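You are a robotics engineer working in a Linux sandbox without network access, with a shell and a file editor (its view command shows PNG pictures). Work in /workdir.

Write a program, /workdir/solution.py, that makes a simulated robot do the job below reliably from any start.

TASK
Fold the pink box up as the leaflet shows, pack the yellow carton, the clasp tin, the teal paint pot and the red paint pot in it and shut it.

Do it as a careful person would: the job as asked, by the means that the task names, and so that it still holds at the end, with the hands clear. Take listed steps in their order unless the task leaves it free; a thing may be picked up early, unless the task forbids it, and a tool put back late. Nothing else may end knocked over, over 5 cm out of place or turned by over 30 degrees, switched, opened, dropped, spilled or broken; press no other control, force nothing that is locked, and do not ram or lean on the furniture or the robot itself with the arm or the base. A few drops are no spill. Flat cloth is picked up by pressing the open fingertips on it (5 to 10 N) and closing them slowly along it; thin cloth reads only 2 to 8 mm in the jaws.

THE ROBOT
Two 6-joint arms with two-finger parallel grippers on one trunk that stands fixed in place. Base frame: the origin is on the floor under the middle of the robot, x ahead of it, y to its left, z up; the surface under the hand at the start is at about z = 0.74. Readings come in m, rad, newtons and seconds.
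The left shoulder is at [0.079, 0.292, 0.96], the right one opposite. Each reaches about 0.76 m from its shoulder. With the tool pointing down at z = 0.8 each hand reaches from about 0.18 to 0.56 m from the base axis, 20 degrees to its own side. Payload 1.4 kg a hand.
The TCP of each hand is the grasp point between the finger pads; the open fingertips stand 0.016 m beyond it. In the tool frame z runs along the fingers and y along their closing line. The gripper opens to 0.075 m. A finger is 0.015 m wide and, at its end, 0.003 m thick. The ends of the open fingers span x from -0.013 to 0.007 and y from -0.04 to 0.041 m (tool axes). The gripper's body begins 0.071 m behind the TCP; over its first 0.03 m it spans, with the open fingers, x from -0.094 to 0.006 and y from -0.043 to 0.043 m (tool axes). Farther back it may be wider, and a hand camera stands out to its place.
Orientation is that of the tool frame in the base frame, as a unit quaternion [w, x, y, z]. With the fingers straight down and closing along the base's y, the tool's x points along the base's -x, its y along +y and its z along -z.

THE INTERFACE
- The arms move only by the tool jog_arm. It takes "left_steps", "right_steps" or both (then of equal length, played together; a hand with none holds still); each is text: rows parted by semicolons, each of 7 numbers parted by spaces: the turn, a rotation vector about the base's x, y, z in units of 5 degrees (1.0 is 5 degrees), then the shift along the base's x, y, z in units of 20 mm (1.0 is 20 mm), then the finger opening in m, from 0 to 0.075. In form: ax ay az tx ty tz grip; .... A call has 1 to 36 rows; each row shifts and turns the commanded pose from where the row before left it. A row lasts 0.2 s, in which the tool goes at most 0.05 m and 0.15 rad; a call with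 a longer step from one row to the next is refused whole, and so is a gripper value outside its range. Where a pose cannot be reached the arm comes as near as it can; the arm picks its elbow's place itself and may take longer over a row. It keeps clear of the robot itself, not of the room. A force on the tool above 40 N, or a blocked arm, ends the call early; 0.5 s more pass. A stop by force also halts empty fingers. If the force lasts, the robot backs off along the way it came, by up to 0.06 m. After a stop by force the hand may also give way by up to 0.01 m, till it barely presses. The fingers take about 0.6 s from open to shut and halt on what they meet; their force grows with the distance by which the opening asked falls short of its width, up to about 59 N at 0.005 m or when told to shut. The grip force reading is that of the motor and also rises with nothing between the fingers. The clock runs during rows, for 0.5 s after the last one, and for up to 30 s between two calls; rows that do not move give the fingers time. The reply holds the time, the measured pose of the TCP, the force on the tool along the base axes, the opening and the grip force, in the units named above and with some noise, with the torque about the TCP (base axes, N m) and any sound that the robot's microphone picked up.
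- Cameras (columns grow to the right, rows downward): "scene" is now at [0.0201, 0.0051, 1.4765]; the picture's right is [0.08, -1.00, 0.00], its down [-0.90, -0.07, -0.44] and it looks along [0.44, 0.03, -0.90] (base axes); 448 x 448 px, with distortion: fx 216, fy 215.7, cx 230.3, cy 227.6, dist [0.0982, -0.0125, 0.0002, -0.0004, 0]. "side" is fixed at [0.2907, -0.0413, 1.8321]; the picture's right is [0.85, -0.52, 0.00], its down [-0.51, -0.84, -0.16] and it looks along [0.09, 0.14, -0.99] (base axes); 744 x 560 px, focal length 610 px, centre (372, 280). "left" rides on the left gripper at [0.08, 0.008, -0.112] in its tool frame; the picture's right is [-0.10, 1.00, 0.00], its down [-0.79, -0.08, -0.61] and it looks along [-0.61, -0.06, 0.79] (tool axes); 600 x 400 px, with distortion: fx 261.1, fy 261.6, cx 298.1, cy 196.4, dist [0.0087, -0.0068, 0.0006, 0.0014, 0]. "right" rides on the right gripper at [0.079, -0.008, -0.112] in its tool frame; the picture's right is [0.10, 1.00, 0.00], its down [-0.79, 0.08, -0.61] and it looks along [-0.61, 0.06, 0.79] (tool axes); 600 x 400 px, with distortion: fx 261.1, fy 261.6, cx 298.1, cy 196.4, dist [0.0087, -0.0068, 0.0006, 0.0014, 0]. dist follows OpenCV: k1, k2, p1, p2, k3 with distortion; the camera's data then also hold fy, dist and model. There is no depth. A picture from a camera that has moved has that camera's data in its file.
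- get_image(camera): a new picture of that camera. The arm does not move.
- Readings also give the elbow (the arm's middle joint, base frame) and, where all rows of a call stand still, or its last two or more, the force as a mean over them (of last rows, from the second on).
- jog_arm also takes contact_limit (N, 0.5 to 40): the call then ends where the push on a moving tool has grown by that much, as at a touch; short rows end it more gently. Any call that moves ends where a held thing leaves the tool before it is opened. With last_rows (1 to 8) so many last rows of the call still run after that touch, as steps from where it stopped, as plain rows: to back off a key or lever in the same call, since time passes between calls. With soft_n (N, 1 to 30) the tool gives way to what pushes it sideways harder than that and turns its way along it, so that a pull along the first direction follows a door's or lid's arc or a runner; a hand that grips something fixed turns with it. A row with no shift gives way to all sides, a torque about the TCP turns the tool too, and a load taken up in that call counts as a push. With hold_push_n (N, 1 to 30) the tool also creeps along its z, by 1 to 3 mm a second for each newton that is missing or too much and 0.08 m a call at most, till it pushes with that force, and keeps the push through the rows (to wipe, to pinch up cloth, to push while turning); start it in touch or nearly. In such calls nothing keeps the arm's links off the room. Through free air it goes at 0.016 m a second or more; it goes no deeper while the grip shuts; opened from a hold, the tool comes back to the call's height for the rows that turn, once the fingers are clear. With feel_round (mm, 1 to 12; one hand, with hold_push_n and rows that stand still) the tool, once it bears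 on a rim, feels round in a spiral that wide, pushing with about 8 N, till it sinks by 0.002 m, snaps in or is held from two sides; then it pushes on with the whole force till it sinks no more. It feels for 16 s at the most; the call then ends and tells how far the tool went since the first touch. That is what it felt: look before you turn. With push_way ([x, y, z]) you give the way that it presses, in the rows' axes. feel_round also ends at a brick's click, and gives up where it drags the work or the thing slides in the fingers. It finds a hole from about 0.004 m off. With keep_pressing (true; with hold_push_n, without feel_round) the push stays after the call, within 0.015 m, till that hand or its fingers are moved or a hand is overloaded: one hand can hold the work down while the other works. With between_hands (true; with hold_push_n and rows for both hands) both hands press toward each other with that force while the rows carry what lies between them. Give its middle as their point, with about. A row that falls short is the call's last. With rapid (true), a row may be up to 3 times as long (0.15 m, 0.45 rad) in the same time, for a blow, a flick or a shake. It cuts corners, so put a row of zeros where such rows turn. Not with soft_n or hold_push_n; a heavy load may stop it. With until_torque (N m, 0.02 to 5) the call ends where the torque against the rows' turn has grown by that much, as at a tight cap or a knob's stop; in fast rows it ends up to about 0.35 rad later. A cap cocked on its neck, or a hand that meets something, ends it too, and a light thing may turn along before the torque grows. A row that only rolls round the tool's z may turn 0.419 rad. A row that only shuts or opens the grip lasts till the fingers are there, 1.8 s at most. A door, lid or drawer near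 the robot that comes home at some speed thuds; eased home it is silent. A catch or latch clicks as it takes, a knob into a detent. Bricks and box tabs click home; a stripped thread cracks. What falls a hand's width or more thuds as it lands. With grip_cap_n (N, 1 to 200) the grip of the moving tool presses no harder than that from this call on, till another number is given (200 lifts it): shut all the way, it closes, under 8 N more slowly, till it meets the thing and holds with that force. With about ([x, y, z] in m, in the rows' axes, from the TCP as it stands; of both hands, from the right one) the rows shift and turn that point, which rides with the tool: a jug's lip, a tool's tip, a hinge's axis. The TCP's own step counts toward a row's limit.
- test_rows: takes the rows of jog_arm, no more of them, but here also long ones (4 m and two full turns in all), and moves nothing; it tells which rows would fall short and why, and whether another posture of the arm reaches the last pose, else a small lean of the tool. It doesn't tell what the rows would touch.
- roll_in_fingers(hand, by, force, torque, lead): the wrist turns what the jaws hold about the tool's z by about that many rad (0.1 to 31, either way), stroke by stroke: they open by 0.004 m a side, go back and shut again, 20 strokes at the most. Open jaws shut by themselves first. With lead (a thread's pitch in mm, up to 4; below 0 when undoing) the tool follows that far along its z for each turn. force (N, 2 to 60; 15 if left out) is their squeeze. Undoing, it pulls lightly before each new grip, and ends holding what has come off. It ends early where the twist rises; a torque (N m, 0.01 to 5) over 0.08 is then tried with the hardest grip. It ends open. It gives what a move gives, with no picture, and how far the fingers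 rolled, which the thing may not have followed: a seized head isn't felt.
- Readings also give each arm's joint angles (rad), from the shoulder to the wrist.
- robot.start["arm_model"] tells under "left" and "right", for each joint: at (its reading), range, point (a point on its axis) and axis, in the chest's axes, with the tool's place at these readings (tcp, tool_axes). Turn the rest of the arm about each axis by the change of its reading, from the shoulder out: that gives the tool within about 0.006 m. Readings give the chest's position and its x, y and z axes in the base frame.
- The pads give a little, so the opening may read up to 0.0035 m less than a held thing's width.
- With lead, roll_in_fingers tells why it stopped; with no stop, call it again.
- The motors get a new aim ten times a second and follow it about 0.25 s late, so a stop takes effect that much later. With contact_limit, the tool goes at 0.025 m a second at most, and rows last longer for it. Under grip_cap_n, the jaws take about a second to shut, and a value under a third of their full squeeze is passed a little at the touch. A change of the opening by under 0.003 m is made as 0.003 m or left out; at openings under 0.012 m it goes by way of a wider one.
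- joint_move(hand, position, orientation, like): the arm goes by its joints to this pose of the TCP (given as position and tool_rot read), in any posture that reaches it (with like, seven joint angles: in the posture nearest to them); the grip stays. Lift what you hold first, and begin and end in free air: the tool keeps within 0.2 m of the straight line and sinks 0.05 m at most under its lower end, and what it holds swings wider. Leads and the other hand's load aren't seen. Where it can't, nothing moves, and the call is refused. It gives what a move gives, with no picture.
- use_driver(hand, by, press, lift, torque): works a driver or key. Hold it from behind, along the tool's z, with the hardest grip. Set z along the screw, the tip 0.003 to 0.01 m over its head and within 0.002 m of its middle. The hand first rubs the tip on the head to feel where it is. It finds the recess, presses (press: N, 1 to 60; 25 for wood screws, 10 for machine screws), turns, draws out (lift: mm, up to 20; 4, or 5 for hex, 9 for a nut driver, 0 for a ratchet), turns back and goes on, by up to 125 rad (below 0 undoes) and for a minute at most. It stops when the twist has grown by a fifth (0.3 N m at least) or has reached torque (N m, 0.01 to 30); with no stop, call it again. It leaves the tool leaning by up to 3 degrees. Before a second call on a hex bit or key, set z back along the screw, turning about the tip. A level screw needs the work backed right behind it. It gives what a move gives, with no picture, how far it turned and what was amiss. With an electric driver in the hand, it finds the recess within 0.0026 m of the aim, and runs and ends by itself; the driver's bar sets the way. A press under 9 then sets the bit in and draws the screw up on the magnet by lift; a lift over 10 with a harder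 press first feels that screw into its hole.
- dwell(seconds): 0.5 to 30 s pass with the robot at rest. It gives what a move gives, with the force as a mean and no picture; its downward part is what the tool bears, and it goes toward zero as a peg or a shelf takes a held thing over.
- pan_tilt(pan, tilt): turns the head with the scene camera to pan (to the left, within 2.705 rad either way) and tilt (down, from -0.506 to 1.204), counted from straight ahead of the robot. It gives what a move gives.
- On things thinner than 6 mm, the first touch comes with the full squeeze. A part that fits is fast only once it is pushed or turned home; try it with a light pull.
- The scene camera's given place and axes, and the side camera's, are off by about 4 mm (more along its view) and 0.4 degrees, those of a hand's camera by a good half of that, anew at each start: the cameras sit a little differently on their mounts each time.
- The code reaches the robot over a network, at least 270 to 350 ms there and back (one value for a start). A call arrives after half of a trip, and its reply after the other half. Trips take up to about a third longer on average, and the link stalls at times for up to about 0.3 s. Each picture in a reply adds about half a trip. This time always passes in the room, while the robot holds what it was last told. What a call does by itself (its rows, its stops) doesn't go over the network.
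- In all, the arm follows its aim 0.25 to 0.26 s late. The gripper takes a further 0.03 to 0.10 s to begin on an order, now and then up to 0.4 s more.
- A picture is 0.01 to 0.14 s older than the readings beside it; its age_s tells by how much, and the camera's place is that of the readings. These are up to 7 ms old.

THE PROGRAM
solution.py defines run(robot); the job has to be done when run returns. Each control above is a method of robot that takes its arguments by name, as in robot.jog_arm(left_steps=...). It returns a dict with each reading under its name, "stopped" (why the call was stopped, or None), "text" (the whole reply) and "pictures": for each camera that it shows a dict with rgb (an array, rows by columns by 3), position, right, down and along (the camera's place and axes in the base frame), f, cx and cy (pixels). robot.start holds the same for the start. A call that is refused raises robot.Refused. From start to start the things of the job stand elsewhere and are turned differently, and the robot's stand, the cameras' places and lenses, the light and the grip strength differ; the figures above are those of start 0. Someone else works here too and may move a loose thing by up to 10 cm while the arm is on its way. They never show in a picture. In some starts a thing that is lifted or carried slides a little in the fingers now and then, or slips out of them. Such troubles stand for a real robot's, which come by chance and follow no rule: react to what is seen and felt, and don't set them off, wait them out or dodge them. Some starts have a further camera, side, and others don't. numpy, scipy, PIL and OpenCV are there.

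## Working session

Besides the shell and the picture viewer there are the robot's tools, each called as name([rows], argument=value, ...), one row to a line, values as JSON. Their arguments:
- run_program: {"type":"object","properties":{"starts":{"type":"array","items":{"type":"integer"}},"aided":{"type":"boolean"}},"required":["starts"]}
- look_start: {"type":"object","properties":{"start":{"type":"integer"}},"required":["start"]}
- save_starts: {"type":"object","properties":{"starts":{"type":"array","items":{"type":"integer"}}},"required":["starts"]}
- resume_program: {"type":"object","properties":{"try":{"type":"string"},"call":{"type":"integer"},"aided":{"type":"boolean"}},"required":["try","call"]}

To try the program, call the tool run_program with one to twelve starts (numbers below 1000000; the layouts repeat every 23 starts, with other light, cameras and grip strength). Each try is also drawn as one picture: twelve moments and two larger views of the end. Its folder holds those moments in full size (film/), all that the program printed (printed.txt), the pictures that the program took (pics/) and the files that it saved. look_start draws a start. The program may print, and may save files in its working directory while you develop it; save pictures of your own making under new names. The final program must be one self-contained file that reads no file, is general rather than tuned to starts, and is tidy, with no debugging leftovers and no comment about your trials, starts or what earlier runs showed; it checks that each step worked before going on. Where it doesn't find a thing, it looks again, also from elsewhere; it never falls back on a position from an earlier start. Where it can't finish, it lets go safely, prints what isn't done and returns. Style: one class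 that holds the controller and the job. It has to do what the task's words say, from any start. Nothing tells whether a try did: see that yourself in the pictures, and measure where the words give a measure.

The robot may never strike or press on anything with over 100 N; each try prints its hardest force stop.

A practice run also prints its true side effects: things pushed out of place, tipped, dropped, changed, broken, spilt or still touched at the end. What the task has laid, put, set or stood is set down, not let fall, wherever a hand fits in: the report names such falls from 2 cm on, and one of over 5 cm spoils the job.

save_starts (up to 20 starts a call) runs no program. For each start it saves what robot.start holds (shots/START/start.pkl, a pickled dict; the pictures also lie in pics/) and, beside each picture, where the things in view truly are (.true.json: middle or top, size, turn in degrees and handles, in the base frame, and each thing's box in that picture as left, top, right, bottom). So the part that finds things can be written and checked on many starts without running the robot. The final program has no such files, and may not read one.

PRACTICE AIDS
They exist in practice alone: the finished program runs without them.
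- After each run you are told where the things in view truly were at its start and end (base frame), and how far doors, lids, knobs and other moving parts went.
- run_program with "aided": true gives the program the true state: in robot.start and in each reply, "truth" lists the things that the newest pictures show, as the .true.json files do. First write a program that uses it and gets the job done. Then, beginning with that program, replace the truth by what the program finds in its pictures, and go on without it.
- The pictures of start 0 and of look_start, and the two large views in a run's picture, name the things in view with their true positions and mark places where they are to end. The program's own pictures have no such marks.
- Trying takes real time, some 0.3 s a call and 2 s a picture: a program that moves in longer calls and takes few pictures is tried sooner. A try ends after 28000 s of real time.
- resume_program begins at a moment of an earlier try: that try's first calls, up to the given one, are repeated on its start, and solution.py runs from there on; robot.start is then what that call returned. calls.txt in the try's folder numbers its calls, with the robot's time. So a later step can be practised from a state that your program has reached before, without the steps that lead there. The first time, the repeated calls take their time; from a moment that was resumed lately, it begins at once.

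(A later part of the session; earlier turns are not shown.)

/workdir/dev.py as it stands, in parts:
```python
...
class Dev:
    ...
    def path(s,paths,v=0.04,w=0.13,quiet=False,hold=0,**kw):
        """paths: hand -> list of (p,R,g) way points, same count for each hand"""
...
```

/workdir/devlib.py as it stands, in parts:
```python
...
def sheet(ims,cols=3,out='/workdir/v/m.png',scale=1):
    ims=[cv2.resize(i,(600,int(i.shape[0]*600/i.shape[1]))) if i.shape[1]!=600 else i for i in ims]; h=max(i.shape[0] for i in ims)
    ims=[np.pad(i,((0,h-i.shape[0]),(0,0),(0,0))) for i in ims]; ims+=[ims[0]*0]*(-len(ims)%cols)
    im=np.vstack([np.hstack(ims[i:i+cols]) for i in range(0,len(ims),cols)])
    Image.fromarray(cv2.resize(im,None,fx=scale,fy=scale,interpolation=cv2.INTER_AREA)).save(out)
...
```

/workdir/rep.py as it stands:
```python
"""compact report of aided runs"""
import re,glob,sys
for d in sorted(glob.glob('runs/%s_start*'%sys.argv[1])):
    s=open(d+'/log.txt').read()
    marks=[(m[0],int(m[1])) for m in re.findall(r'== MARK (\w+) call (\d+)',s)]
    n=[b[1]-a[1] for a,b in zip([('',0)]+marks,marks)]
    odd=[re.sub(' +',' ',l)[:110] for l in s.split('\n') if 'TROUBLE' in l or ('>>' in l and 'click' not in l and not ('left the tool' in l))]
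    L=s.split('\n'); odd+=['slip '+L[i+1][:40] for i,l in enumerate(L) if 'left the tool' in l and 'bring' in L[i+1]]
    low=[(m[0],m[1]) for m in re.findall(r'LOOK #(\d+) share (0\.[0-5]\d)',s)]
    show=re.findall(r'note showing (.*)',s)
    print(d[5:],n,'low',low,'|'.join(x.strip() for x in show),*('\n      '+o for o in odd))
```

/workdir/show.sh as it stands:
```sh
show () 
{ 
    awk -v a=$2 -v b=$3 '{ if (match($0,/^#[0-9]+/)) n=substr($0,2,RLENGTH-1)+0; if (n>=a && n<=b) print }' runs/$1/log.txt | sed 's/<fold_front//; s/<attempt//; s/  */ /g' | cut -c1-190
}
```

run_program(starts=[167,169,174,166], aided=true)

```text
start 167: the program ran to its end; ended at 980 s after 516 calls; force stops 0; side effects: none; picture: runs/099_start167/film.png
truly, at the start (base frame, m): pink box middle [0.42, -0.022, 0.741], turned -106.0 degrees; yellow carton middle [0.284, -0.298, 0.753], turned -34.0 degrees; pink box inside top [0.422, -0.023, 0.743], turned -106.0 degrees; clasp tin middle [0.523, -0.281, 0.751], turned -56.0 degrees; teal paint pot middle [0.553, 0.125, 0.756], turned 108.0 degrees; red paint pot middle [0.29, 0.164, 0.756], turned -164.0 degrees; pink box inner wall middle [0.281, 0.018, 0.741], turned to 0.0 degrees (shut 90.0, open 0.0); pink box wall top middle [0.305, 0.011, 0.741], turned to -0.0 degrees (shut 90.0, open 0.0); pink box right side middle [0.39, -0.127, 0.741], turned to 0.0 degrees (shut 90.0, open 0.0); pink box front wall middle [0.33, 0.004, 0.741], turned to -0.0 degrees (shut 90.0, open 0.0); pink box left front ear middle [0.358, 0.11, 0.741], turned to -0.0 degrees (shut 90.0, open 0.0); pink box right front ear middle [0.297, -0.1, 0.741], turned to -0.0 degrees (shut 90.0, open 0.0); pink box right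 back ear middle [0.48, -0.153, 0.741], turned to 0.0 degrees (shut 90.0, open 0.0); pink box left side middle [0.451, 0.083, 0.741], turned to 0.0 degrees (shut 90.0, open 0.0); pink box back wall middle [0.511, -0.048, 0.741], turned to -0.0 degrees (shut 90.0, open 0.0); pink box right lid wing middle [0.572, -0.169, 0.741], turned to 0.0 degrees (shut 90.0, open 0.0)
truly, at the end (base frame, m): pink box middle [0.394, 0.032, 0.741], turned -179.0 degrees; yellow carton middle [0.368, 0.011, 0.756], turned 0.0 degrees; pink box inside top [0.394, 0.03, 0.743], turned -179.0 degrees; clasp tin middle [0.436, 0.011, 0.754], turned -56.0 degrees; teal paint pot middle [0.425, 0.061, 0.759], turned 34.0 degrees; red paint pot middle [0.362, 0.058, 0.759], turned 167.0 degrees; green clay dish middle [0.29, 0.326, 0.751], turned -90.0 degrees; price tag middle [0.375, 0.37, 0.765], turned -90.0 degrees; pink clay dish middle [0.29, 0.414, 0.751], turned -90.0 degrees; card holder middle [0.375, 0.37, 0.747], turned -90.0 degrees; stepped side panel middle [0.5, 0.332, 0.854], turned -90.0 degrees; pink box right front ear middle [0.335, 0.099, 0.764], turned to 89.6 degrees (shut 90.0, open 0.0); pink box wall top middle [0.393, 0.1, 0.787], turned to 81.1 degrees (shut 90.0, open 0.0); stepped side panel middle [0.5, 0.408, 0.854], turned -90.0 degrees; pink box front wall middle [0.393, 0.103, 0.764], turned to 89.4 degrees (shut 90.0, open 0.0); pink box inner wall middle [0.393, 0.096, 0.765], turned to 97.9 degrees (shut 90.0, open 0.0)
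truly, parts that move: pink box inner wall turns from 90 (shut) to 0 (open) degrees: 0 at the start, 0 to 108.8 on the way, 97.9 at the end; pink box wall top turns from 90 (shut) to 0 (open) degrees: -0 at the start, -0 to 98 on the way, 81.1 at the end; pink box right side turns from 90 (shut) to 0 (open) degrees: 0 at the start, 0 to 148.3 on the way, 89.6 at the end; pink box front wall turns from 90 (shut) to 0 (open) degrees: -0 at the start, -0 to 90.7 on the way, 89.4 at the end; pink box left front ear turns from 90 (shut) to 0 (open) degrees: -0 at the start, -25.7 to 148.3 on the way, 89.6 at the end; pink box right front ear turns from 90 (shut) to 0 (open) degrees: -0 at the start, -34.1 to 152.8 on the way, 89.6 at the end; pink box right back ear turns from 90 (shut) to 0 (open) degrees: 0 at the start, -34 to 165.1 on the way, 89.4 at the end; pink box left side turns from 90 (shut) to 0 (open) degrees: 0 at the start, 0 to 145.5 on the way, 89.9 at the end
survey#58 clear_the_way#96 lay_blank#105 fold_sides#157 fold_ears#208 fold_front#257 fold_wings#343 fold_flap#372 pack_all#480 close#508 t980

start 169: the program ran to its end; ended at 939 s after 509 calls; force stops 1, the hardest at 40 N; side effects: none; picture: runs/099_start169/film.png
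truly, at the start (base frame, m): pink box middle [0.367, -0.072, 0.741], turned -124.0 degrees; yellow carton middle [0.317, -0.326, 0.753], turned 88.0 degrees; pink box inside top [0.368, -0.073, 0.743], turned -124.0 degrees; clasp tin middle [0.401, -0.284, 0.751], turned -143.0 degrees; teal paint pot middle [0.264, 0.167, 0.756], turned 110.0 degrees; red paint pot middle [0.439, 0.219, 0.756], turned -175.0 degrees; pink box left front ear middle [0.348, 0.072, 0.741], turned to -0.0 degrees (shut 90.0, open 0.0); pink box right back ear middle [0.383, -0.215, 0.741], turned to 0.0 degrees (shut 90.0, open 0.0); pink box right side middle [0.305, -0.163, 0.741], turned to 0.0 degrees (shut 90.0, open 0.0); pink box wall top middle [0.267, -0.005, 0.741], turned to -0.0 degrees (shut 90.0, open 0.0); pink box inner wall middle [0.246, 0.01, 0.741], turned to 0.0 degrees (shut 90.0, open 0.0); pink box front wall middle [0.289, -0.019, 0.741], turned to -0.0 degrees (shut 90.0, open 0.0); pink box left side middle [0.428, 0.018, 0.741], turned to 0.0 degrees (shut 90.0, open 0.0); pink box right lid wing middle [0.465, -0.259, 0.741], turned to 0.0 degrees (shut 90.0, open 0.0); pink box right front ear middle [0.225, -0.108, 0.741], turned to -0.0 degrees (shut 90.0, open 0.0); pink box back wall middle [0.445, -0.125, 0.741], turned to -0.0 degrees (shut 90.0, open 0.0)
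truly, at the end (base frame, m): pink box middle [0.403, 0.033, 0.741], turned -179.0 degrees; yellow carton middle [0.376, 0.015, 0.756], turned -179.0 degrees; pink box inside top [0.403, 0.031, 0.743], turned -179.0 degrees; clasp tin middle [0.444, 0.015, 0.754], turned -143.0 degrees; teal paint pot middle [0.434, 0.064, 0.759], turned 95.0 degrees; red paint pot middle [0.371, 0.062, 0.759], turned 111.0 degrees; green clay dish middle [0.24, 0.326, 0.751], turned -90.0 degrees; stepped side panel middle [0.45, 0.332, 0.854], turned -90.0 degrees; price tag middle [0.325, 0.37, 0.765], turned -90.0 degrees; card holder middle [0.325, 0.37, 0.747], turned -90.0 degrees; pink clay dish middle [0.24, 0.414, 0.751], turned -90.0 degrees; stepped side panel middle [0.45, 0.408, 0.854], turned -90.0 degrees; pink box right front ear middle [0.344, 0.1, 0.764], turned to 89.6 degrees (shut 90.0, open 0.0); pink box wall top middle [0.402, 0.101, 0.787], turned to 81.2 degrees (shut 90.0, open 0.0); pink box front wall middle [0.402, 0.105, 0.764], turned to 89.4 degrees (shut 90.0, open 0.0); pink box inner wall middle [0.402, 0.098, 0.765], turned to 97.8 degrees (shut 90.0, open 0.0)
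truly, parts that move: pink box left front ear turns from 90 (shut) to 0 (open) degrees: -0 at the start, -5.8 to 148.6 on the way, 89.6 at the end; pink box right back ear turns from 90 (shut) to 0 (open) degrees: 0 at the start, -62.3 to 166.9 on the way, 89.4 at the end; pink box right side turns from 90 (shut) to 0 (open) degrees: 0 at the start, 0 to 155.9 on the way, 89.5 at the end; pink box wall top turns from 90 (shut) to 0 (open) degrees: -0 at the start, -0 to 98.4 on the way, 81.2 at the end; pink box inner wall turns from 90 (shut) to 0 (open) degrees: 0 at the start, 0 to 109.7 on the way, 97.8 at the end; pink box front wall turns from 90 (shut) to 0 (open) degrees: -0 at the start, -0 to 90.7 on the way, 89.4 at the end; pink box left side turns from 90 (shut) to 0 (open) degrees: 0 at the start, -0.1 to 138 on the way, 89.8 at the end; pink box right lid wing turns from 90 (shut) to 0 (open) degrees: 0 at the start, -0.1 to 172 on the way, 99.3 at the end
Trouble: an arm was stopped on its way
survey#44 clear_the_way#63 lay_blank#80 fold_sides#136 fold_ears#209 fold_front#261 fold_wings#350 fold_flap#384 pack_all#471 close#501 t939

start 174: the program ran to its end; ended at 992 s after 507 calls; force stops 0; side effects: none; picture: runs/099_start174/film.png
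truly, at the start (base frame, m): pink box middle [0.47, 0.037, 0.741], turned -124.0 degrees; yellow carton middle [0.498, -0.249, 0.753], turned -66.0 degrees; pink box inside top [0.471, 0.036, 0.743], turned -124.0 degrees; clasp tin middle [0.342, -0.253, 0.751], turned -171.0 degrees; teal paint pot middle [0.502, 0.291, 0.756], turned 9.0 degrees; red paint pot middle [0.559, 0.239, 0.756], turned 113.0 degrees; pink clay dish middle [0.34, 0.514, 0.751], turned -90.0 degrees; green cat key ring middle [0.33, 0.637, 0.773], turned -90.0 degrees; price tag middle [0.425, 0.47, 0.765], turned -90.0 degrees; blue bear key ring middle [0.39, 0.637, 0.773], turned -90.0 degrees; green clay dish middle [0.34, 0.426, 0.751], turned -90.0 degrees; pink box right side middle [0.409, -0.053, 0.741], turned to 0.0 degrees (shut 90.0, open 0.0); pink box right front ear middle [0.328, 0.001, 0.741], turned to -0.0 degrees (shut 90.0, open 0.0); card holder middle [0.425, 0.47, 0.747], turned -90.0 degrees; stepped side panel middle [0.55, 0.508, 0.854], turned -90.0 degrees; pink box right back ear middle [0.486, -0.106, 0.741], turned to 0.0 degrees (shut 90.0, open 0.0)
truly, at the end (base frame, m): pink box middle [0.396, 0.069, 0.741], turned -180.0 degrees; yellow carton middle [0.367, 0.05, 0.756], turned 0.0 degrees; pink box inside top [0.396, 0.067, 0.743], turned -180.0 degrees; clasp tin middle [0.437, 0.051, 0.754], turned 174.0 degrees; teal paint pot middle [0.429, 0.099, 0.759], turned -80.0 degrees; red paint pot middle [0.366, 0.1, 0.759], turned 24.0 degrees; pink box right front ear middle [0.337, 0.137, 0.764], turned to 89.6 degrees (shut 90.0, open 0.0); pink box wall top middle [0.395, 0.137, 0.787], turned to 81.3 degrees (shut 90.0, open 0.0);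 green clay dish middle [0.34, 0.426, 0.751], turned -90.0 degrees; pink box front wall middle [0.395, 0.141, 0.764], turned to 89.4 degrees (shut 90.0, open 0.0); pink box inner wall middle [0.395, 0.134, 0.765], turned to 97.7 degrees (shut 90.0, open 0.0); pink box lid flap middle [0.395, 0.129, 0.766], turned to 85.9 degrees (shut 90.0, open 0.0); pink box right side middle [0.309, 0.068, 0.764], turned to 89.4 degrees (shut 90.0, open 0.0); pink box right lid wing middle [0.317, 0.064, 0.769], turned to 100.0 degrees (shut 90.0, open 0.0); pink box lid middle [0.396, 0.062, 0.785], turned to 93.7 degrees (shut 90.0, open 0.0); pink box left front ear middle [0.453, 0.138, 0.764], turned to 89.6 degrees (shut 90.0, open 0.0)
truly, parts that move: pink box right side turns from 90 (shut) to 0 (open) degrees: 0 at the start, 0 to 148 on the way, 89.4 at the end; pink box right front ear turns from 90 (shut) to 0 (open) degrees: -0 at the start, -31.9 to 151.7 on the way, 89.6 at the end; pink box right back ear turns from 90 (shut) to 0 (open) degrees: 0 at the start, -31.9 to 165 on the way, 89.4 at the end; pink box inner wall turns from 90 (shut) to 0 (open) degrees: 0 at the start, 0 to 108.4 on the way, 97.7 at the end; pink box wall top turns from 90 (shut) to 0 (open) degrees: -0 at the start, -0 to 98.5 on the way, 81.3 at the end; pink box left front ear turns from 90 (shut) to 0 (open) degrees: -0 at the start, -27.2 to 152.1 on the way, 89.6 at the end; pink box front wall turns from 90 (shut) to 0 (open) degrees: -0 at the start, -0 to 90.7 on the way, 89.4 at the end; pink box back wall turns from 90 (shut) to 0 (open) degrees: -0 at the start, -0 to 90.6 on the way, 87.3 at the end
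survey#44 clear_the_way#98 lay_blank#117 fold_sides#171 fold_ears#224 fold_front#273 fold_wings#353 fold_flap#383 pack_all#470 close#499 t992

start 166: the program ran to its end; ended at 1013 s after 533 calls; force stops 0; side effects: none; picture: runs/099_start166/film.png
truly, at the start (base frame, m): pink box middle [0.464, 0.082, 0.741], turned -109.0 degrees; yellow carton middle [0.5, -0.147, 0.753], turned -98.0 degrees; pink box inside top [0.466, 0.081, 0.743], turned -109.0 degrees; clasp tin middle [0.609, -0.164, 0.751], turned -147.0 degrees; teal paint pot middle [0.469, 0.329, 0.756], turned 139.0 degrees; red paint pot middle [0.483, 0.265, 0.756], turned 140.0 degrees; green clay dish middle [0.34, 0.476, 0.751], turned -90.0 degrees; pink clay dish middle [0.34, 0.564, 0.751], turned -90.0 degrees; price tag middle [0.425, 0.52, 0.765], turned -90.0 degrees; folded t-shirt middle [0.45, -0.513, 0.771], turned -89.0 degrees; card holder middle [0.425, 0.52, 0.747], turned -90.0 degrees; folded t-shirt middle [0.441, -0.51, 0.75], turned -91.0 degrees; green cat key ring middle [0.33, 0.687, 0.773], turned -90.0 degrees; blue bear key ring middle [0.39, 0.687, 0.773], turned -90.0 degrees; stepped side panel middle [0.55, 0.482, 0.854], turned -90.0 degrees; stepped side panel middle [0.55, 0.558, 0.854], turned -90.0 degrees
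truly, at the end (base frame, m): pink box middle [0.401, 0.108, 0.741], turned -179.0 degrees; yellow carton middle [0.374, 0.091, 0.756], turned -179.0 degrees; pink box inside top [0.401, 0.107, 0.743], turned -179.0 degrees; clasp tin middle [0.444, 0.091, 0.754], turned -162.0 degrees; teal paint pot middle [0.436, 0.139, 0.759], turned 47.0 degrees; red paint pot middle [0.37, 0.138, 0.759], turned 99.0 degrees; pink box right front ear middle [0.342, 0.176, 0.764], turned to 89.6 degrees (shut 90.0, open 0.0); pink box wall top middle [0.401, 0.177, 0.787], turned to 81.9 degrees (shut 90.0, open 0.0); pink box front wall middle [0.401, 0.18, 0.764], turned to 89.4 degrees (shut 90.0, open 0.0); pink box right side middle [0.315, 0.108, 0.764], turned to 89.5 degrees (shut 90.0, open 0.0); pink box inner wall middle [0.401, 0.173, 0.765], turned to 97.1 degrees (shut 90.0, open 0.0); pink box right lid wing middle [0.322, 0.103, 0.768], turned to 100.0 degrees (shut 90.0, open 0.0); pink box lid flap middle [0.401, 0.169, 0.765], turned to 85.7 degrees (shut 90.0, open 0.0); pink box lid middle [0.401, 0.101, 0.785], turned to 93.9 degrees (shut 90.0, open 0.0); green clay dish middle [0.34, 0.476, 0.751], turned -90.0 degrees; pink box left front ear middle [0.459, 0.177, 0.764], turned to 89.6 degrees (shut 90.0, open 0.0)
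truly, parts that move: pink box inner wall turns from 90 (shut) to 0 (open) degrees: 0 at the start, 0 to 109.1 on the way, 97.1 at the end; pink box left front ear turns from 90 (shut) to 0 (open) degrees: -0 at the start, -6.7 to 152.6 on the way, 89.6 at the end; pink box wall top turns from 90 (shut) to 0 (open) degrees: -0 at the start, -0 to 98.4 on the way, 81.9 at the end; pink box front wall turns from 90 (shut) to 0 (open) degrees: -0 at the start, -0 to 90.8 on the way, 89.4 at the end; pink box left side turns from 90 (shut) to 0 (open) degrees: 0 at the start, -0.1 to 138.9 on the way, 89.7 at the end; pink box right front ear turns from 90 (shut) to 0 (open) degrees: -0 at the start, -39.8 to 153.2 on the way, 89.6 at the end; pink box back wall turns from 90 (shut) to 0 (open) degrees: -0 at the start, -0 to 90.6 on the way, 87.3 at the end; pink box left back ear turns from 90 (shut) to 0 (open) degrees: 0 at the start, -6.7 to 162 on the way, 89.4 at the end
survey#49 clear_the_way#101 lay_blank#120 fold_sides#172 fold_ears#228 fold_front#276 fold_wings#375 fold_flap#407 pack_all#498 close#525 t1013
```

```bash
cd /workdir; python rep.py 099; . ./show.sh; show 099_start169 80 175
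```

```text
099_start166 [49, 52, 19, 52, 56, 48, 99, 32, 91, 27] low [] 0.63 0.60 0.78 0.54|0.31 0.50 0.21 0.17
099_start167 [58, 38, 9, 52, 51, 49, 86, 29, 108, 28] low [] 0.57 0.55 0.72 0.41|0.34 0.43 0.20 0.18
099_start169 [44, 19, 17, 56, 73, 52, 89, 34, 87, 30] low [] 0.53 0.51 0.71 0.37|0.34 0.45 0.21 0.18 
       >> #143 stopped in row 9 (right hand): the force on the tool passed its limit at 40 N (the readings are from  
       TROUBLE #144 Stuck('an arm was stopped on its way') ['attempt', 'fold_ears', 'repeat', 'fold_ear', 'travel']
099_start174 [44, 54, 19, 54, 53, 49, 80, 30, 87, 29] low [] 0.67 0.61 0.79 0.41|0.38 0.44 0.24 0.21
#81 t153 travel<press<start_side l tip [-98.6 0.2 11.2] err [ 0.9 0.2 -1.3] F [-2 -4 2] w0 r tip [101.8 0.1 13.5] err [1.3 0. 2.2] F [-1 0 2] w75 | 377 -35 2 y-91 t0
#82 t154 settle<press<start_side l tip [-100.7 -0.8 10.8] err [-1.2 -0.8 -1.7] F [ 1 3 -1] w0 r tip [102. -1.1 11.6] err [ 1.4 -1. 0.2] F [ 1 -3 2] w75 | 377 -35 2 y-91 t0
#83 t155 settle<press<start_side l tip [-98.6 0.6 13.5] err [0.9 0.6 1. ] F [-1 -3 0] w0 r tip [98.9 0.8 10.6] err [-1.7 0.7 -0.7] F [ 2 -3 2] w75 | 377 -35 2 y-91 t0
#84 t156 settle<press<start_side r tip [100.4 -1.2 10. ] err [-0.1 -1.1 -1.4] F [-1 4 -2] w75 | 377 -35 2 y-91 t0
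#85 t158 press<start_side<fold_sides l tip [-103.3 0.4 -2.8] err [-3.5 0.4 -5.2] F [ 0 0 23] w0 | 377 -35 2 y-91 t0
#86 t164 start_side<fold_sides r tip [76.6 0.2 82. ] err [-2.1 0.2 -3.2] F [ 7 1 -2] w75 LS=21 RS=4 FW=2 BW=6 | 377 -29 32 y-91 t21
#87 t166 start_side<fold_sides r tip [100. 0.3 8.5] err [-0.6 0.4 -2.8] F [ 2 -4 1] w75 LS=3 RS=1 BW=0 | 377 -34 6 y-91 t3
#88 t170 start_side<fold_sides r tip [83.8 -0.7 72.6] err [-1. -0.5 -1.5] F [ 1 2 -3] w75 LS=17 BW=5 | 377 -31 26 y-91 t17
#89 t174 start_side<fold_sides r tip [ 15.8 -0.7 168.7] err [ 5.4 -0.6 -4.1] F [ 6 -5 -1] w75 LS=47 RS=8 BW=15 | 377 -6 66 y-91 t48
#90 t176 start_side<fold_sides r tip [80.9 -0.3 72.3] err [-4.6 -0.3 2.2] F [ 0 -1 3] w75 LS=18 RS=2 BW=4 | 377 -30 28 y-91 t18
#91 t177 start_side<fold_sides l tip [-97.9 -2.6 34.1] err [ 1.5 -2.5 1.5] F [-1 0 -1] w0 r tip [113.6 -2.2 26.8] err [ 0.2 -2.2 -0.8] F [-1 1 1] w75 LS=16 BW=0 | 376 -32 1 y-91 t0
#92 t180 travel<press<start_side r tip [98.1 2.3 14. ] err [-1.4 2.3 1.5] F [ 0 -1 1] w0 l tip [-97.6 1.3 11.2] err [ 3. 1.3 -0.1] F [ 1 -1 2] w75 | 376 -32 1 y-91 t0
#93 t181 settle<press<start_side r tip [99.1 -0.8 10.1] err [-0.5 -0.8 -2.4] F [-1 5 -1] w0 l tip [-101.5 -1.3 9.3] err [-0.8 -1.2 -2.1] F [ 2 4 -2] w75 | 376 -32 1 y-91 t0
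#94 t182 settle<press<start_side r tip [99.5 -1. 12.5] err [ 0. -1. -0.] F [-1 0 -2] w0 l tip [-101.2 0.1 10.6] err [-0.7 0.2 -0.8] F [ 2 3 -3] w75 | 376 -32 1 y-91 t0
#95 t183 press<start_side<fold_sides r tip [102.9 -1.1 -1.3] err [ 3.3 -1.2 -3.8] F [ 0 0 27] w0 RS=-0 | 376 -32 2 y-91 t0
#96 t186 start_side<fold_sides l tip [-79.2 2.4 71.3] err [-1.1 2.3 -1. ] F [ 0 5 -3] w75 LS=30 RS=11 BW=3 | 376 -34 18 y-91 t11
#97 t190 start_side<fold_sides l tip [-14.4 0.7 163.8] err [-8.5 0.5 -3.6] F [-8 -3 0] w75 LS=36 RS=42 BW=13 | 375 -55 60 y-91 t42
#98 t192 start_side<fold_sides l tip [-75.3 1.1 71.9] err [3.3 1. 3.5] F [ 0 -1 3] w75 LS=23 RS=15 BW=4 | 376 -35 24 y-91 t15
#99 t194 start_side<fold_sides r tip [98.8 -3.2 32.3] err [-0.6 -3.1 -0.2] F [ 0 0 -2] w0 l tip [-113.8 1.9 29.8] err [-0.5 1.9 2.2] F [0 2 1] w75 LS=21 RS=13 BW=0 | 376 -33 1 y-91 t0
#100 t195 let_go<fold_sides l tip [-113.3 0.4 88.8] err [0. 0.5 1.1] F [ 0 1 -3] w75 r tip [98.8 -3.1 92.4] err [-0.6 -3.1 -0.1] F [ 0 5 -1] w0 | 376 -33 1 y-91 t0
#101 t198 travel<park<look l tip [-309.2 -130.5 266.6] err [-0.6 -3.1 1.6] F [2 1 2] w75 | 376 -33 1 y-91 t0
#102 t200 travel<glance<look SLACKr=0.11 r tip [ -9.3 2.2 137.8] err [-2.2 1.2 2.2] F [ 4 -6 -1] w0 | 376 -33 1 y-91 t0
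#103 t202 travel<glance<look SLACKr=0.11 r tip [ -5.6 0.3 132.6] err [ 1.2 -0.8 -3. ] F [-5 6 0] w0 | 376 -33 1 y-91 t0
 LOOK #104 share 0.98 [374.9 -29.3 -91.8] err [-1.1 3.7 -0.8] LS 21/21 RS 16/13
#105 t205 travel<press<hold_floor r tip [33.6 -2.5 10.7] err [ 1.4 -2.5 -1.7] F [ 1 -1 2] w0 | 376 -33 1 y-91 t0
#106 t206 settle<press<hold_floor r tip [33.1 -0.9 11. ] err [ 1. -0.9 -1.4] F [ 2 -4 1] w0 | 376 -33 1 y-91 t0
#107 t207 settle<press<hold_floor r tip [33.3 -0.3 11.6] err [ 1.3 -0.3 -0.9] F [ 1 -3 0] w0 | 376 -33 1 y-91 t0
#108 t208 settle<press<hold_floor r tip [32.2 1.1 13. ] err [0.2 1.1 0.5] F [ 2 -4 2] w0 | 376 -33 1 y-91 t0
#109 t210 press<hold_floor<raise_side r tip [34.9 1.8 0.2] err [ 2.8 1.7 -2.3] F [ 0 1 17] w0 | 376 -33 1 y-91 t0
#110 t213 travel<raise_side<repeat l tip [-129.4 0.4 18.3] err [1.5 0.4 0.2] F [-1 -5 2] w30 | 376 -33 1 y-91 t0
#111 t214 settle<raise_side<repeat l tip [-130.5 0.8 17.8] err [ 0.4 0.7 -0.3] F [ 0 -3 0] w30 | 376 -33 1 y-91 t0
#112 t215 raise_side<repeat<fold_sides l tip [-110.4 -0.3 12.4] err [ 1.4 -0.3 -0.7] F [-1 -3 2] w30 | 376 -33 1 y-91 t0
#113 t218 raise_side<repeat<fold_sides l tip [-94. -0.1 40.1] err [-5.1 -0.2 -3.9] F [-4 1 -6] w30 LS=54 | 376 -33 1 y-91 t0
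#114 t220 raise_side<repeat<fold_sides l tip [-125.5 0.4 17.6] err [-1.1 0.3 -1. ] F [-1 -3 2] w30 LS=24 | 376 -33 1 y-91 t0
#115 t223 raise_side<repeat<fold_sides l tip [-50.4 -0.7 27.9] err [-3.1 -0.6 -0.3] F [-9 -3 10] w30 LS=138 LFE=-6 LBE=-6 | 376 -33 1 y-91 t0
#116 t225 raise_side<repeat<fold_sides l tip [-85.6 -0.4 42.9] err [-0.4 -0.4 -2. ] F [ 2 3 -1] w30 LS=73 LFE=-0 LBE=-0 | 376 -33 1 y-91 t0
#117 t227 let_go<raise_side<repeat l tip [-86.7 -0.2 102.2] err [-1.5 -0.3 -2.6] F [ 0 0 -2] w30 r tip [32.7 0.1 63.2] err [0.8 0.2 0.6] F [ 0 0 -3] w0 LS=71 | 376 -35 1 y-91 t0
#118 t230 travel<park<raise_side r tip [ 256.8 -114. 262. ] err [ 2.1 -2.8 -3. ] F [ 2 -2 -4] w0 | 376 -35 1 y-91 t0
#119 t232 travel<press<hold_floor l tip [-32.2 -0.2 13.9] err [-0.2 -0.2 1.4] F [ 0 -1 2] w0 | 376 -35 1 y-91 t0
#120 t234 press<hold_floor<raise_side l tip [-34.3 -1.6 -1.7] err [-2. -1.6 -4.1] F [-1 -2 19] w0 | 376 -35 1 y-91 t0
#121 t237 travel<raise_side<repeat r tip [133.7 -0.8 15.3] err [ 2.7 -0.8 -2.7] F [0 1 2] w30 | 376 -35 1 y-91 t0
#122 t238 settle<raise_side<repeat r tip [131.8 -1.5 17.4] err [ 0.8 -1.4 -0.5] F [ 0 4 -3] w30 | 376 -35 1 y-91 t0
#123 t239 settle<raise_side<repeat r tip [130.6 0.4 18.6] err [-0.2 0.4 0.5] F [0 1 0] w30 | 376 -35 1 y-91 t0
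#124 t241 raise_side<repeat<fold_sides r tip [112.6 -0.2 12.4] err [ 0.7 -0.2 -0.6] F [2 2 0] w30 RS=18 | 376 -35 1 y-91 t0
#125 t243 raise_side<repeat<fold_sides r tip [94.8 -0. 39. ] err [ 5.8 -0.1 -4.9] F [ 4 1 -7] w30 RS=60 | 376 -35 2 y-91 t0
#126 t245 raise_side<repeat<fold_sides r tip [124.6 -0.7 20.8] err [ 0.2 -0.7 2.2] F [-1 -4 1] w30 RS=28 | 376 -35 1 y-91 t0
#127 t248 raise_side<repeat<fold_sides r tip [53.1 -3.1 28. ] err [ 5.8 -2.9 -0.2] F [13 -2 18] w30 RS=143 RFE=-15 RBE=-15 FW=0 | 376 -35 1 y-91 t0
#128 t250 settle<raise_side<repeat r tip [51.2 -3.2 26.7] err [ 3.9 -3.1 -1.5] F [14 1 16] w30 RS=148 RFE=-30 RBE=-30 | 376 -35 1 y-91 t0
#129 t250 settle<raise_side<repeat r tip [49.6 -3.1 25.4] err [ 2.3 -2.9 -2.7] F [14 -4 13] w30 RS=152 RFE=-47 RBE=-47 | 376 -35 1 y-91 t0
#130 t252 settle<raise_side<repeat r tip [48.9 -2.2 24.4] err [ 1.5 -2.1 -3.8] F [11 -6 9] w30 RS=156 RFE=-62 RBE=-62 | 376 -35 1 y-91 t0
#131 t253 raise_side<repeat<fold_sides r tip [75.3 5.7 47.4] err [-9.2 5.5 2. ] F [ 0 -5 1] w30 RS=98 RFE=-29 RBE=-29 | 376 -35 1 y-91 t0
#132 t255 let_go<raise_side<repeat l tip [-30.7 0.5 60.8] err [ 1.3 0.5 -1.7] F [ 0 -1 -2] w0 r tip [ 78.7 5. 106.9] err [-5.9 4.7 1.5] F [ 0 -2 -1] w30 RS=85 | 376 -31 1 y-91 t0
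#133 t259 travel<park<look l tip [-303.9 -129.9 264.7] err [ 1.4 -0.7 -0.3] F [-1 3 2] w0 | 376 -31 1 y-91 t0
#134 t261 travel<glance<look SLACKr=0.11 r tip [ -4.1 0.7 134. ] err [ 2.7 -0.4 -1.6] F [ 0 -1 -1] w0 | 376 -31 1 y-91 t0
 LOOK #135 share 0.89 [373.8 -26.8 -91.8] err [-2.2 4.2 -0.8] LS 72/70 RS 84/85
 LOOK #135 share 0.79 [372.2 -33. -90.2] err [-3.8 -2. 0.8] LS -15/70 RS 88/85
== MARK fold_sides call 136 t264 LS=70 RS=85 RFE=-29 RBE=-29 | 376 -31 1 y-91 t0
#137 t268 travel<park<fold_ear r tip [ 258.1 -112.8 261.6] err [ 1. -2.7 -3.4] F [1 2 2] w0 | 376 -31 1 y-91 t0
#138 t271 travel<press<hold_floor l tip [-28.7 2.6 12.9] err [3.3 2.5 0.4] F [-1 0 3] w0 | 376 -31 1 y-91 t0
#139 t272 settle<press<hold_floor l tip [-31.5 -0.8 10.7] err [ 0.5 -0.7 -1.8] F [ 2 3 -2] w0 | 376 -31 1 y-91 t0
#140 t273 settle<press<hold_floor l tip [-33.6 -2.3 12.2] err [-1.5 -2.2 -0.2] F [ 4 5 -3] w0 | 376 -31 1 y-91 t0
#141 t274 settle<press<hold_floor l tip [-32.5 0.2 13.3] err [-0.5 0.1 0.8] F [-1 -5 0] w0 | 376 -31 1 y-91 t0
#142 t276 press<hold_floor<fold_ear l tip [-35.8 -2.3 -0.8] err [-3.6 -2.3 -3.3] F [-3 -3 12] w0 | 376 -31 1 y-91 t0
 >> #143 stopped in row 9 (right hand): the force on the tool passed its limit at 40 N (the readings are from after the stop); the commanded pose is now the measured one
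#144 t280 move l tip [-36.1 -1.5 -0.9] err [-3.9 -1.2 -3.4] F [ 1 2 15] w0 RS=79 RFE=-24 RBE=-27 | 375 -32 1 y-92 t0
#144 t280 travel<fold_ear<repeat STOP r tip [ 115.6 -126. 31. ] err [ 0.5 0.3 -0.3] F [ 1 -1 1] w0 | 375 -32 1 y-92 t0
 TROUBLE #144 Stuck('an arm was stopped on its way') ['attempt', 'fold_ears', 'repeat', 'fold_ear', 'travel']
#145 t281 release<withdraw l tip [-36.1 -1.7 -1. ] err [ 0. -0.2 -0.1] F [ 2 1 14] w0 | 375 -32 1 y-92 t0
#146 t282 release<withdraw l tip [-28.8 -1.2 2.2] err [6.9 0.4 3. ] F [ 3 2 14] w19 | 376 -30 1 y-92 t0
#147 t284 release<withdraw l tip [-51.8 -1.7 54.2] err [-14.7 -0.5 -14.6] F [ 0 0 -3] w20 | 376 -27 1 y-92 t0
#148 t285 release<withdraw r tip [ 115.6 -126. 30.9] err [0. 0. 0.] F [ 2 -1 1] w0 | 376 -27 1 y-92 t0
#149 t286 release<withdraw r tip [ 116.4 -125.8 30.4] err [ 0.7 0.1 -0.5] F [ 0 2 -1] w20 | 376 -27 1 y-92 t0
#150 t287 release<withdraw r tip [ 116.9 -125.2 102.2] err [1.3 0.7 1.3] F [ 0 0 -1] w20 | 376 -27 1 y-92 t0
#151 t290 travel<park<withdraw l tip [-318.7 -127.4 253.2] err [-14.6 0.4 -11.9] F [0 1 2] w20 | 376 -27 1 y-92 t0
#152 t292 travel<park<withdraw l tip [-303.3 -129.2 264.3] err [-0.4 -1. -0.6] F [-1 -2 -3] w20 | 376 -27 1 y-92 t0
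#153 t294 travel<park<withdraw r tip [ 259.4 -109.6 264.2] err [ 2.5 0.4 -0.8] F [ 1 0 -3] w20 | 376 -27 1 y-92 t0
#154 t298 travel<press<hold_floor l tip [-29.4 -2.7 10.9] err [ 2.6 -2.6 -1.6] F [-1 -2 2] w0 | 376 -27 1 y-92 t0
#155 t299 settle<press<hold_floor l tip [-32.1 -1.5 11. ] err [-0.1 -1.5 -1.5] F [0 1 0] w0 | 376 -27 1 y-92 t0
#156 t300 settle<press<hold_floor l tip [-33. -0.3 12.1] err [-1. -0.3 -0.4] F [ 1 -2 -1] w0 | 376 -27 1 y-92 t0
#157 t302 press<hold_floor<fold_ear l tip [-36. -0.6 -1.1] err [-3.8 -0.7 -3.5] F [ 0 0 14] w0 | 376 -27 1 y-92 t0
#158 t304 travel<fold_ear<repeat r tip [ 116. -120.1 22.1] err [ 1.5 0. -1.8] F [0 1 2] w0 | 376 -27 1 y-92 t0
#159 t305 settle<fold_ear<repeat r tip [ 115.2 -120.3 22.6] err [ 0.7 -0.1 -1.4] F [ 1 0 -2] w0 | 376 -27 1 y-92 t0
#160 t306 settle<fold_ear<repeat r tip [ 113.1 -120.2 24.8] err [-1.5 0. 0.8] F [ 0 0 -2] w0 RFE=-21 | 376 -27 1 y-92 t0
#161 t307 settle<fold_ear<repeat r tip [ 113.8 -119.5 24.7] err [-0.7 0.6 0.7] F [0 1 2] w0 | 376 -27 1 y-92 t0
#162 t308 fold_ear<repeat<fold_ears r tip [ 94.9 -120.7 23.5] err [ 0.4 -0.5 -0.5] F [ 0 4 -2] w0 RFE=-2 | 376 -27 1 y-92 t0
#163 t310 fold_ear<repeat<fold_ears r tip [ 68.7 -114.8 23.9] err [-1.8 1.5 -0.1] F [ 0 3 -2] w0 RFE=27 | 376 -27 1 y-92 t0
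#164 t311 fold_ear<repeat<fold_ears r tip [ 56.9 -106.3 21.2] err [-0.3 2.5 0.7] F [ 3 -3 1] w20 RS=87 RFE=53 | 376 -27 1 y-92 t0
#165 t313 fold_ear<repeat<fold_ears r tip [ 71.5 -88.8 25. ] err [-1.7 1.6 1.8] F [ 3 -4 3] w64 RS=92 RFE=90 | 376 -27 1 y-92 t0
#166 t315 fold_ear<repeat<fold_ears r tip [ 80.2 -59.5 27.7] err [0.6 2.5 1.7] F [ 2 -4 2] w58 RFE=122 | 376 -27 1 y-92 t0
#167 t316 fold_ear<repeat<fold_ears r tip [ 80.6 -52.3 25.4] err [2. 1.7 1.4] F [ 2 -4 2] w36 RFE=143 | 376 -27 1 y-92 t0
#168 t318 fold_ear<repeat<fold_ears r tip [ 78.5 -50.2 25.8] err [-1.3 1.9 1.8] F [ 1 -3 2] w21 RS=89 RFE=151 | 376 -27 1 y-92 t0
#169 t320 fold_ear<repeat<fold_ears r tip [ 72.8 -91.4 69.2] err [-0.5 -0.8 1. ] F [ 0 0 -2] w64 RS=85 RFE=81 | 376 -27 1 y-92 t0
#170 t322 travel<fold_ear<repeat r tip [115.3 112.2 23.1] err [ 0.8 1.8 -0.9] F [-1 0 2] w0 | 376 -27 1 y-92 t0
#171 t324 settle<fold_ear<repeat r tip [115.3 110.7 23.2] err [ 0.8 0.5 -0.8] F [ 1 -4 1] w0 | 376 -27 1 y-92 t0
#172 t325 fold_ear<repeat<fold_ears r tip [ 93.8 110.2 22.9] err [ 1.2 -0. -1. ] F [ 1 4 -1] w0 RBE=-6 | 376 -27 1 y-92 t0
#173 t326 fold_ear<repeat<fold_ears r tip [ 71.4 109. 25. ] err [0.9 0.8 1. ] F [ 2 -7 1] w0 RBE=28 | 376 -27 1 y-92 t0
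#174 t327 fold_ear<repeat<fold_ears r tip [63.6 93.7 21.2] err [ 0.1 -0.6 1.3] F [-1 6 -1] w20 RS=87 RBE=64 | 376 -27 1 y-92 t0
#175 t329 fold_ear<repeat<fold_ears r tip [79.3 67.3 19.7] err [ 0.1 -4.6 -0.2] F [ 0 4 -1] w60 RBE=106 | 376 -27 1 y-92 t0
```

```bash
cd /workdir; cat > /tmp/sh.py <<'E'
import sys; sys.path.insert(0,'/workdir')
from devlib import *
run=sys.argv[1]; ims=[]
for n in sys.argv[2:]:
    f=glob.glob(f'/workdir/runs/{run}/pics/{int(n):03d}_*.png')[0]
    im=np.array(Image.open(f).convert('RGB')); cv2.putText(im,n,(5,20),0,0.7,(255,0,0),2); ims.append(im)
sheet(ims)
E
ls runs/098_start174/pics/*.png | xargs -n1 basename | tr '\n' ' '; python /tmp/sh.py 098_start169 95 122 154 214 246 274
```

```text
000_left.png 000_right.png 000_scene.png 000_side.png 005_scene.png 009_left.png 011_left.png 014_left.png 016_left.png 019_left.png 021_left.png 024_left.png 027_left.png 031_right.png 033_right.png 036_right.png 038_right.png 041_right.png 043_right.png 046_right.png 049_right.png 054_scene.png 063_left.png 070_left.png 072_left.png 089_right.png 091_right.png 104_right.png 107_right.png 127_right.png 140_right.png 165_right.png 203_right.png 265_right.png 297_right.png 329_right.png 360_right.png 401_right.png 423_right.png 446_right.png 451_scene.png 455_right.png 484_right.png 522_right.png 527_scene.png 530_right.png 548_right.png 578_right.png 607_right.png 
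```

View /workdir/v/m.png

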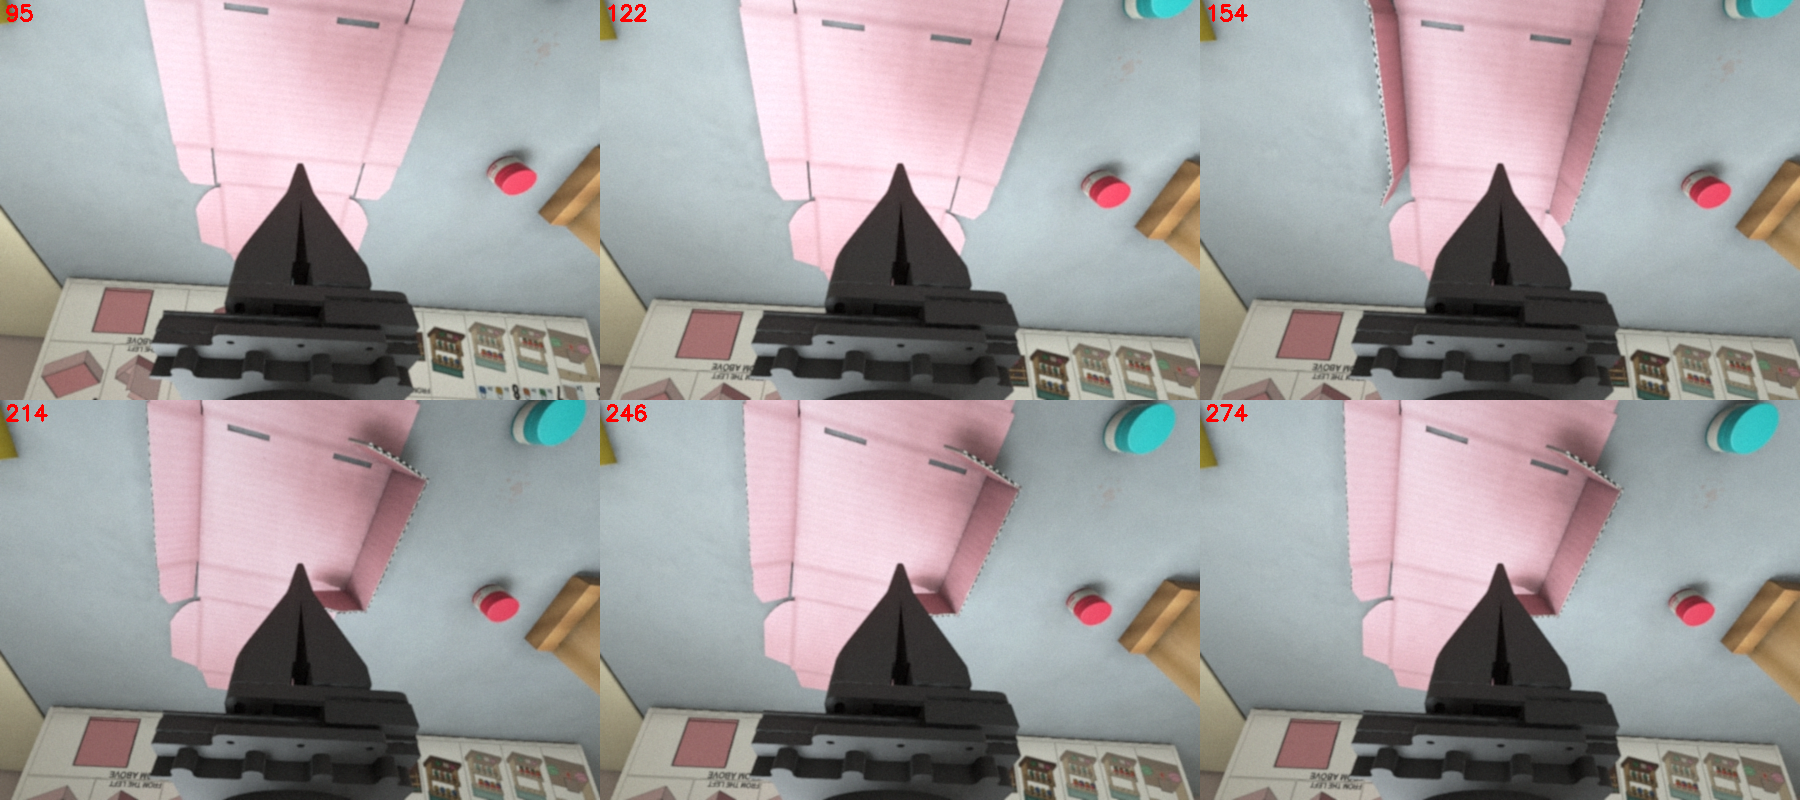

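```bash
cd /workdir; python /tmp/sh.py 098_start174 165 203 265 297 ; cp v/m.png v/m1.png; ls runs/098_start167/pics/*.png | xargs -n1 basename | tr '\n' ' '; grep -h "MARK fold_sides" runs/09[3-9]*/log.txt runs/08*/log.txt | grep -o "[LR]FE=-[0-9]*" | sort | uniq -c | sort -k2 | tr '\n' ' '
```

```text
000_left.png 000_right.png 000_scene.png 000_side.png 005_scene.png 009_left.png 010_left.png 012_left.png 013_left.png 014_left.png 016_left.png 018_left.png 021_left.png 022_left.png 023_left.png 024_left.png 026_left.png 028_left.png 029_left.png 030_left.png 033_left.png 034_left.png 035_left.png 036_left.png 039_left.png 040_left.png 042_left.png 046_right.png 049_right.png 052_right.png 054_right.png 057_right.png 059_right.png 062_right.png 065_right.png 070_scene.png 075_left.png 076_left.png 077_left.png 079_left.png 080_left.png 081_left.png 083_left.png 100_right.png 103_right.png 125_right.png 149_right.png 185_right.png 246_right.png 260_right.png 312_right.png 329_right.png 356_right.png 384_right.png 398_right.png 418_right.png 422_scene.png 425_right.png 429_right.png 432_right.png 444_right.png 448_right.png 452_scene.png 455_right.png 458_right.png 462_scene.png 465_right.png 468_right.png 471_right.png 475_scene.png 479_right.png 482_right.png 485_right.png 489_scene.png 492_right.png 496_right.png 499_right.png 503_scene.png 506_right.png 509_right.png 513_scene.png 516_right.png 519_right.png 523_right.png 527_scene.png 539_scene.png 543_right.png 546_right.png 549_right.png 553_scene.png 556_right.png 558_right.png 560_right.png 564_scene.png 567_right.png 570_right.png 572_right.png 576_scene.png 579_right.png 582_right.png 584_right.png 588_scene.png 591_right.png 593_right.png 596_right.png 600_scene.png 604_right.png 606_right.png 608_right.png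 612_scene.png 616_right.png 619_right.png 621_right.png 625_scene.png 628_right.png 631_right.png 633_right.png 637_scene.png 649_scene.png 652_right.png 655_right.png 658_right.png 662_scene.png 665_right.png 667_right.png 670_right.png 674_scene.png 677_right.png 680_right.png 682_right.png 684_right.png 688_scene.png 691_right.png 693_right.png 696_right.png 700_scene.png 703_right.png 705_right.png 707_right.png 715_scene.png 719_right.png 723_scene.png 727_right.png 731_right.png 735_scene.png 738_right.png 741_right.png 745_scene.png 748_right.png 750_right.png 754_scene.png       8 LFE=-10       4 LFE=-11       2 LFE=-13       1 LFE=-14       1 LFE=-17       1 LFE=-19       1 LFE=-27       4 LFE=-4       5 LFE=-6       4 LFE=-7       6 LFE=-8       9 LFE=-9       9 RFE=-10       8 RFE=-11       4 RFE=-12       3 RFE=-13       4 RFE=-14       5 RFE=-15       1 RFE=-16       1 RFE=-17       4 RFE=-18       1 RFE=-19       1 RFE=-20       2 RFE=-22       1 RFE=-28       1 RFE=-29       1 RFE=-33       1 RFE=-5       1 RFE=-6       1 RFE=-8       2 RFE=-9 
```

View /workdir/v/m1.png

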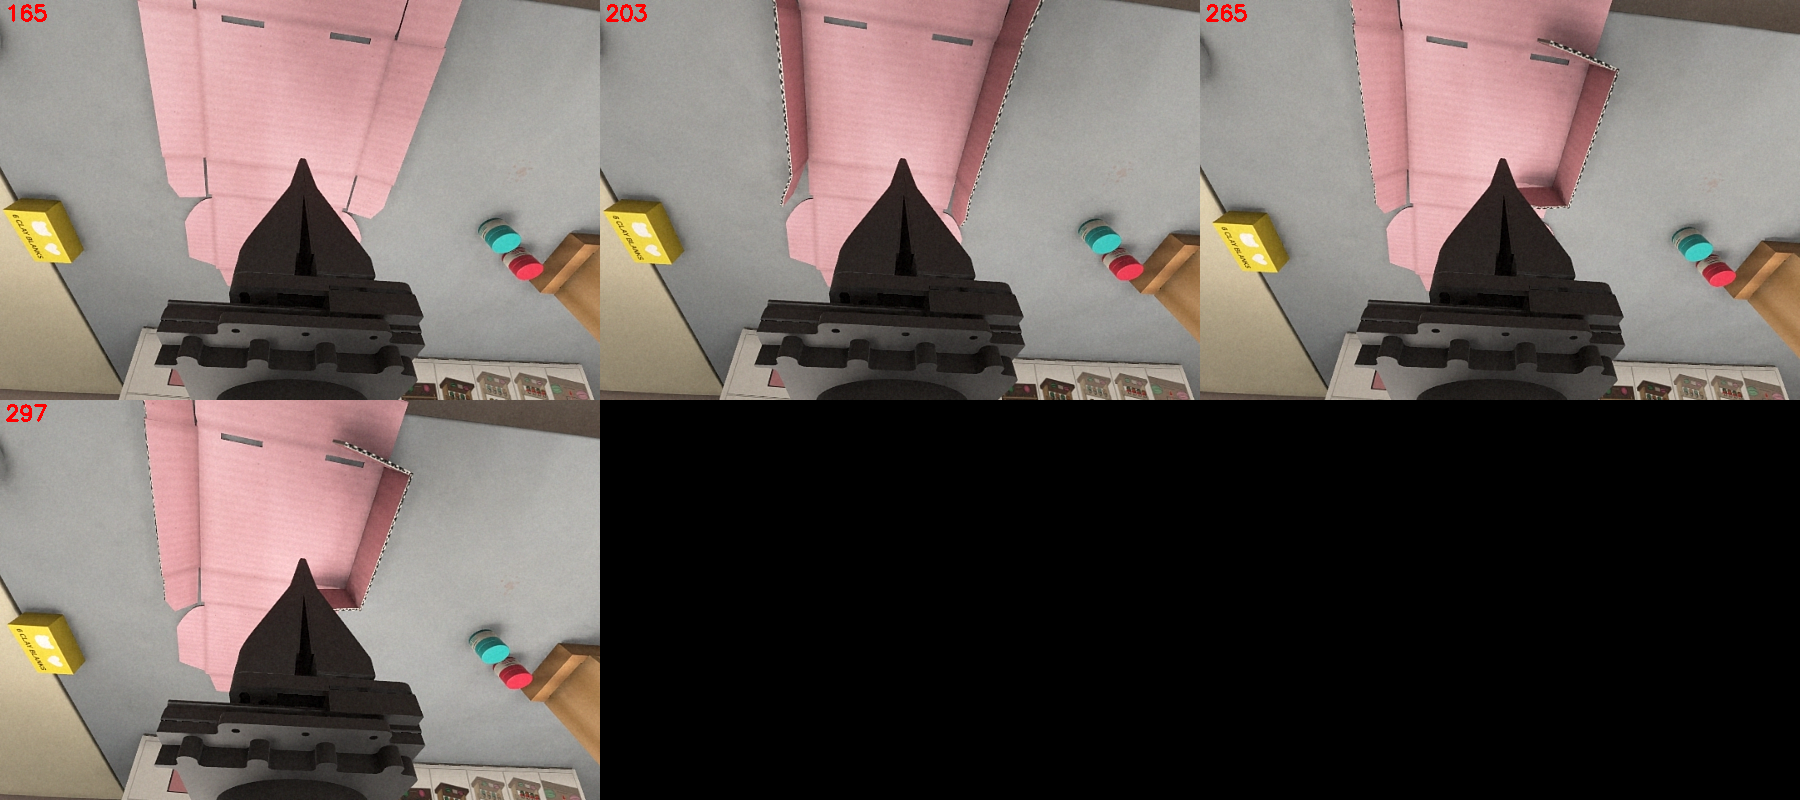

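```bash
cd /workdir; python /tmp/sh.py 098_start167 418 422 425 429 432 444 448 452 455 458 462 468; sed -n 405,440p runs/098_start167/calls.txt | tr '\n' ';'
```

```text
405 793.1 s jog_arm;406 793.6 s get_image;407 796.8 s jog_arm;408 797.9 s jog_arm;409 798.4 s get_image;410 801.5 s jog_arm;411 804.0 s jog_arm;412 805.4 s pan_tilt;413 805.9 s get_image;414 808.6 s jog_arm;415 821.8 s jog_arm;416 822.2 s get_image;417 826.0 s jog_arm;418 827.1 s jog_arm;419 827.7 s get_image;420 832.0 s jog_arm;421 833.2 s jog_arm;422 833.7 s get_image;423 836.6 s jog_arm;424 839.2 s jog_arm;425 840.6 s pan_tilt;426 841.0 s get_image;427 843.8 s jog_arm;428 856.6 s jog_arm;429 857.9 s jog_arm;430 858.3 s get_image;431 863.8 s jog_arm;432 864.9 s jog_arm;433 865.4 s get_image;434 870.3 s jog_arm;435 871.4 s jog_arm;436 871.8 s get_image;437 874.7 s jog_arm;438 877.2 s jog_arm;439 878.7 s pan_tilt;440 879.2 s get_image;
```

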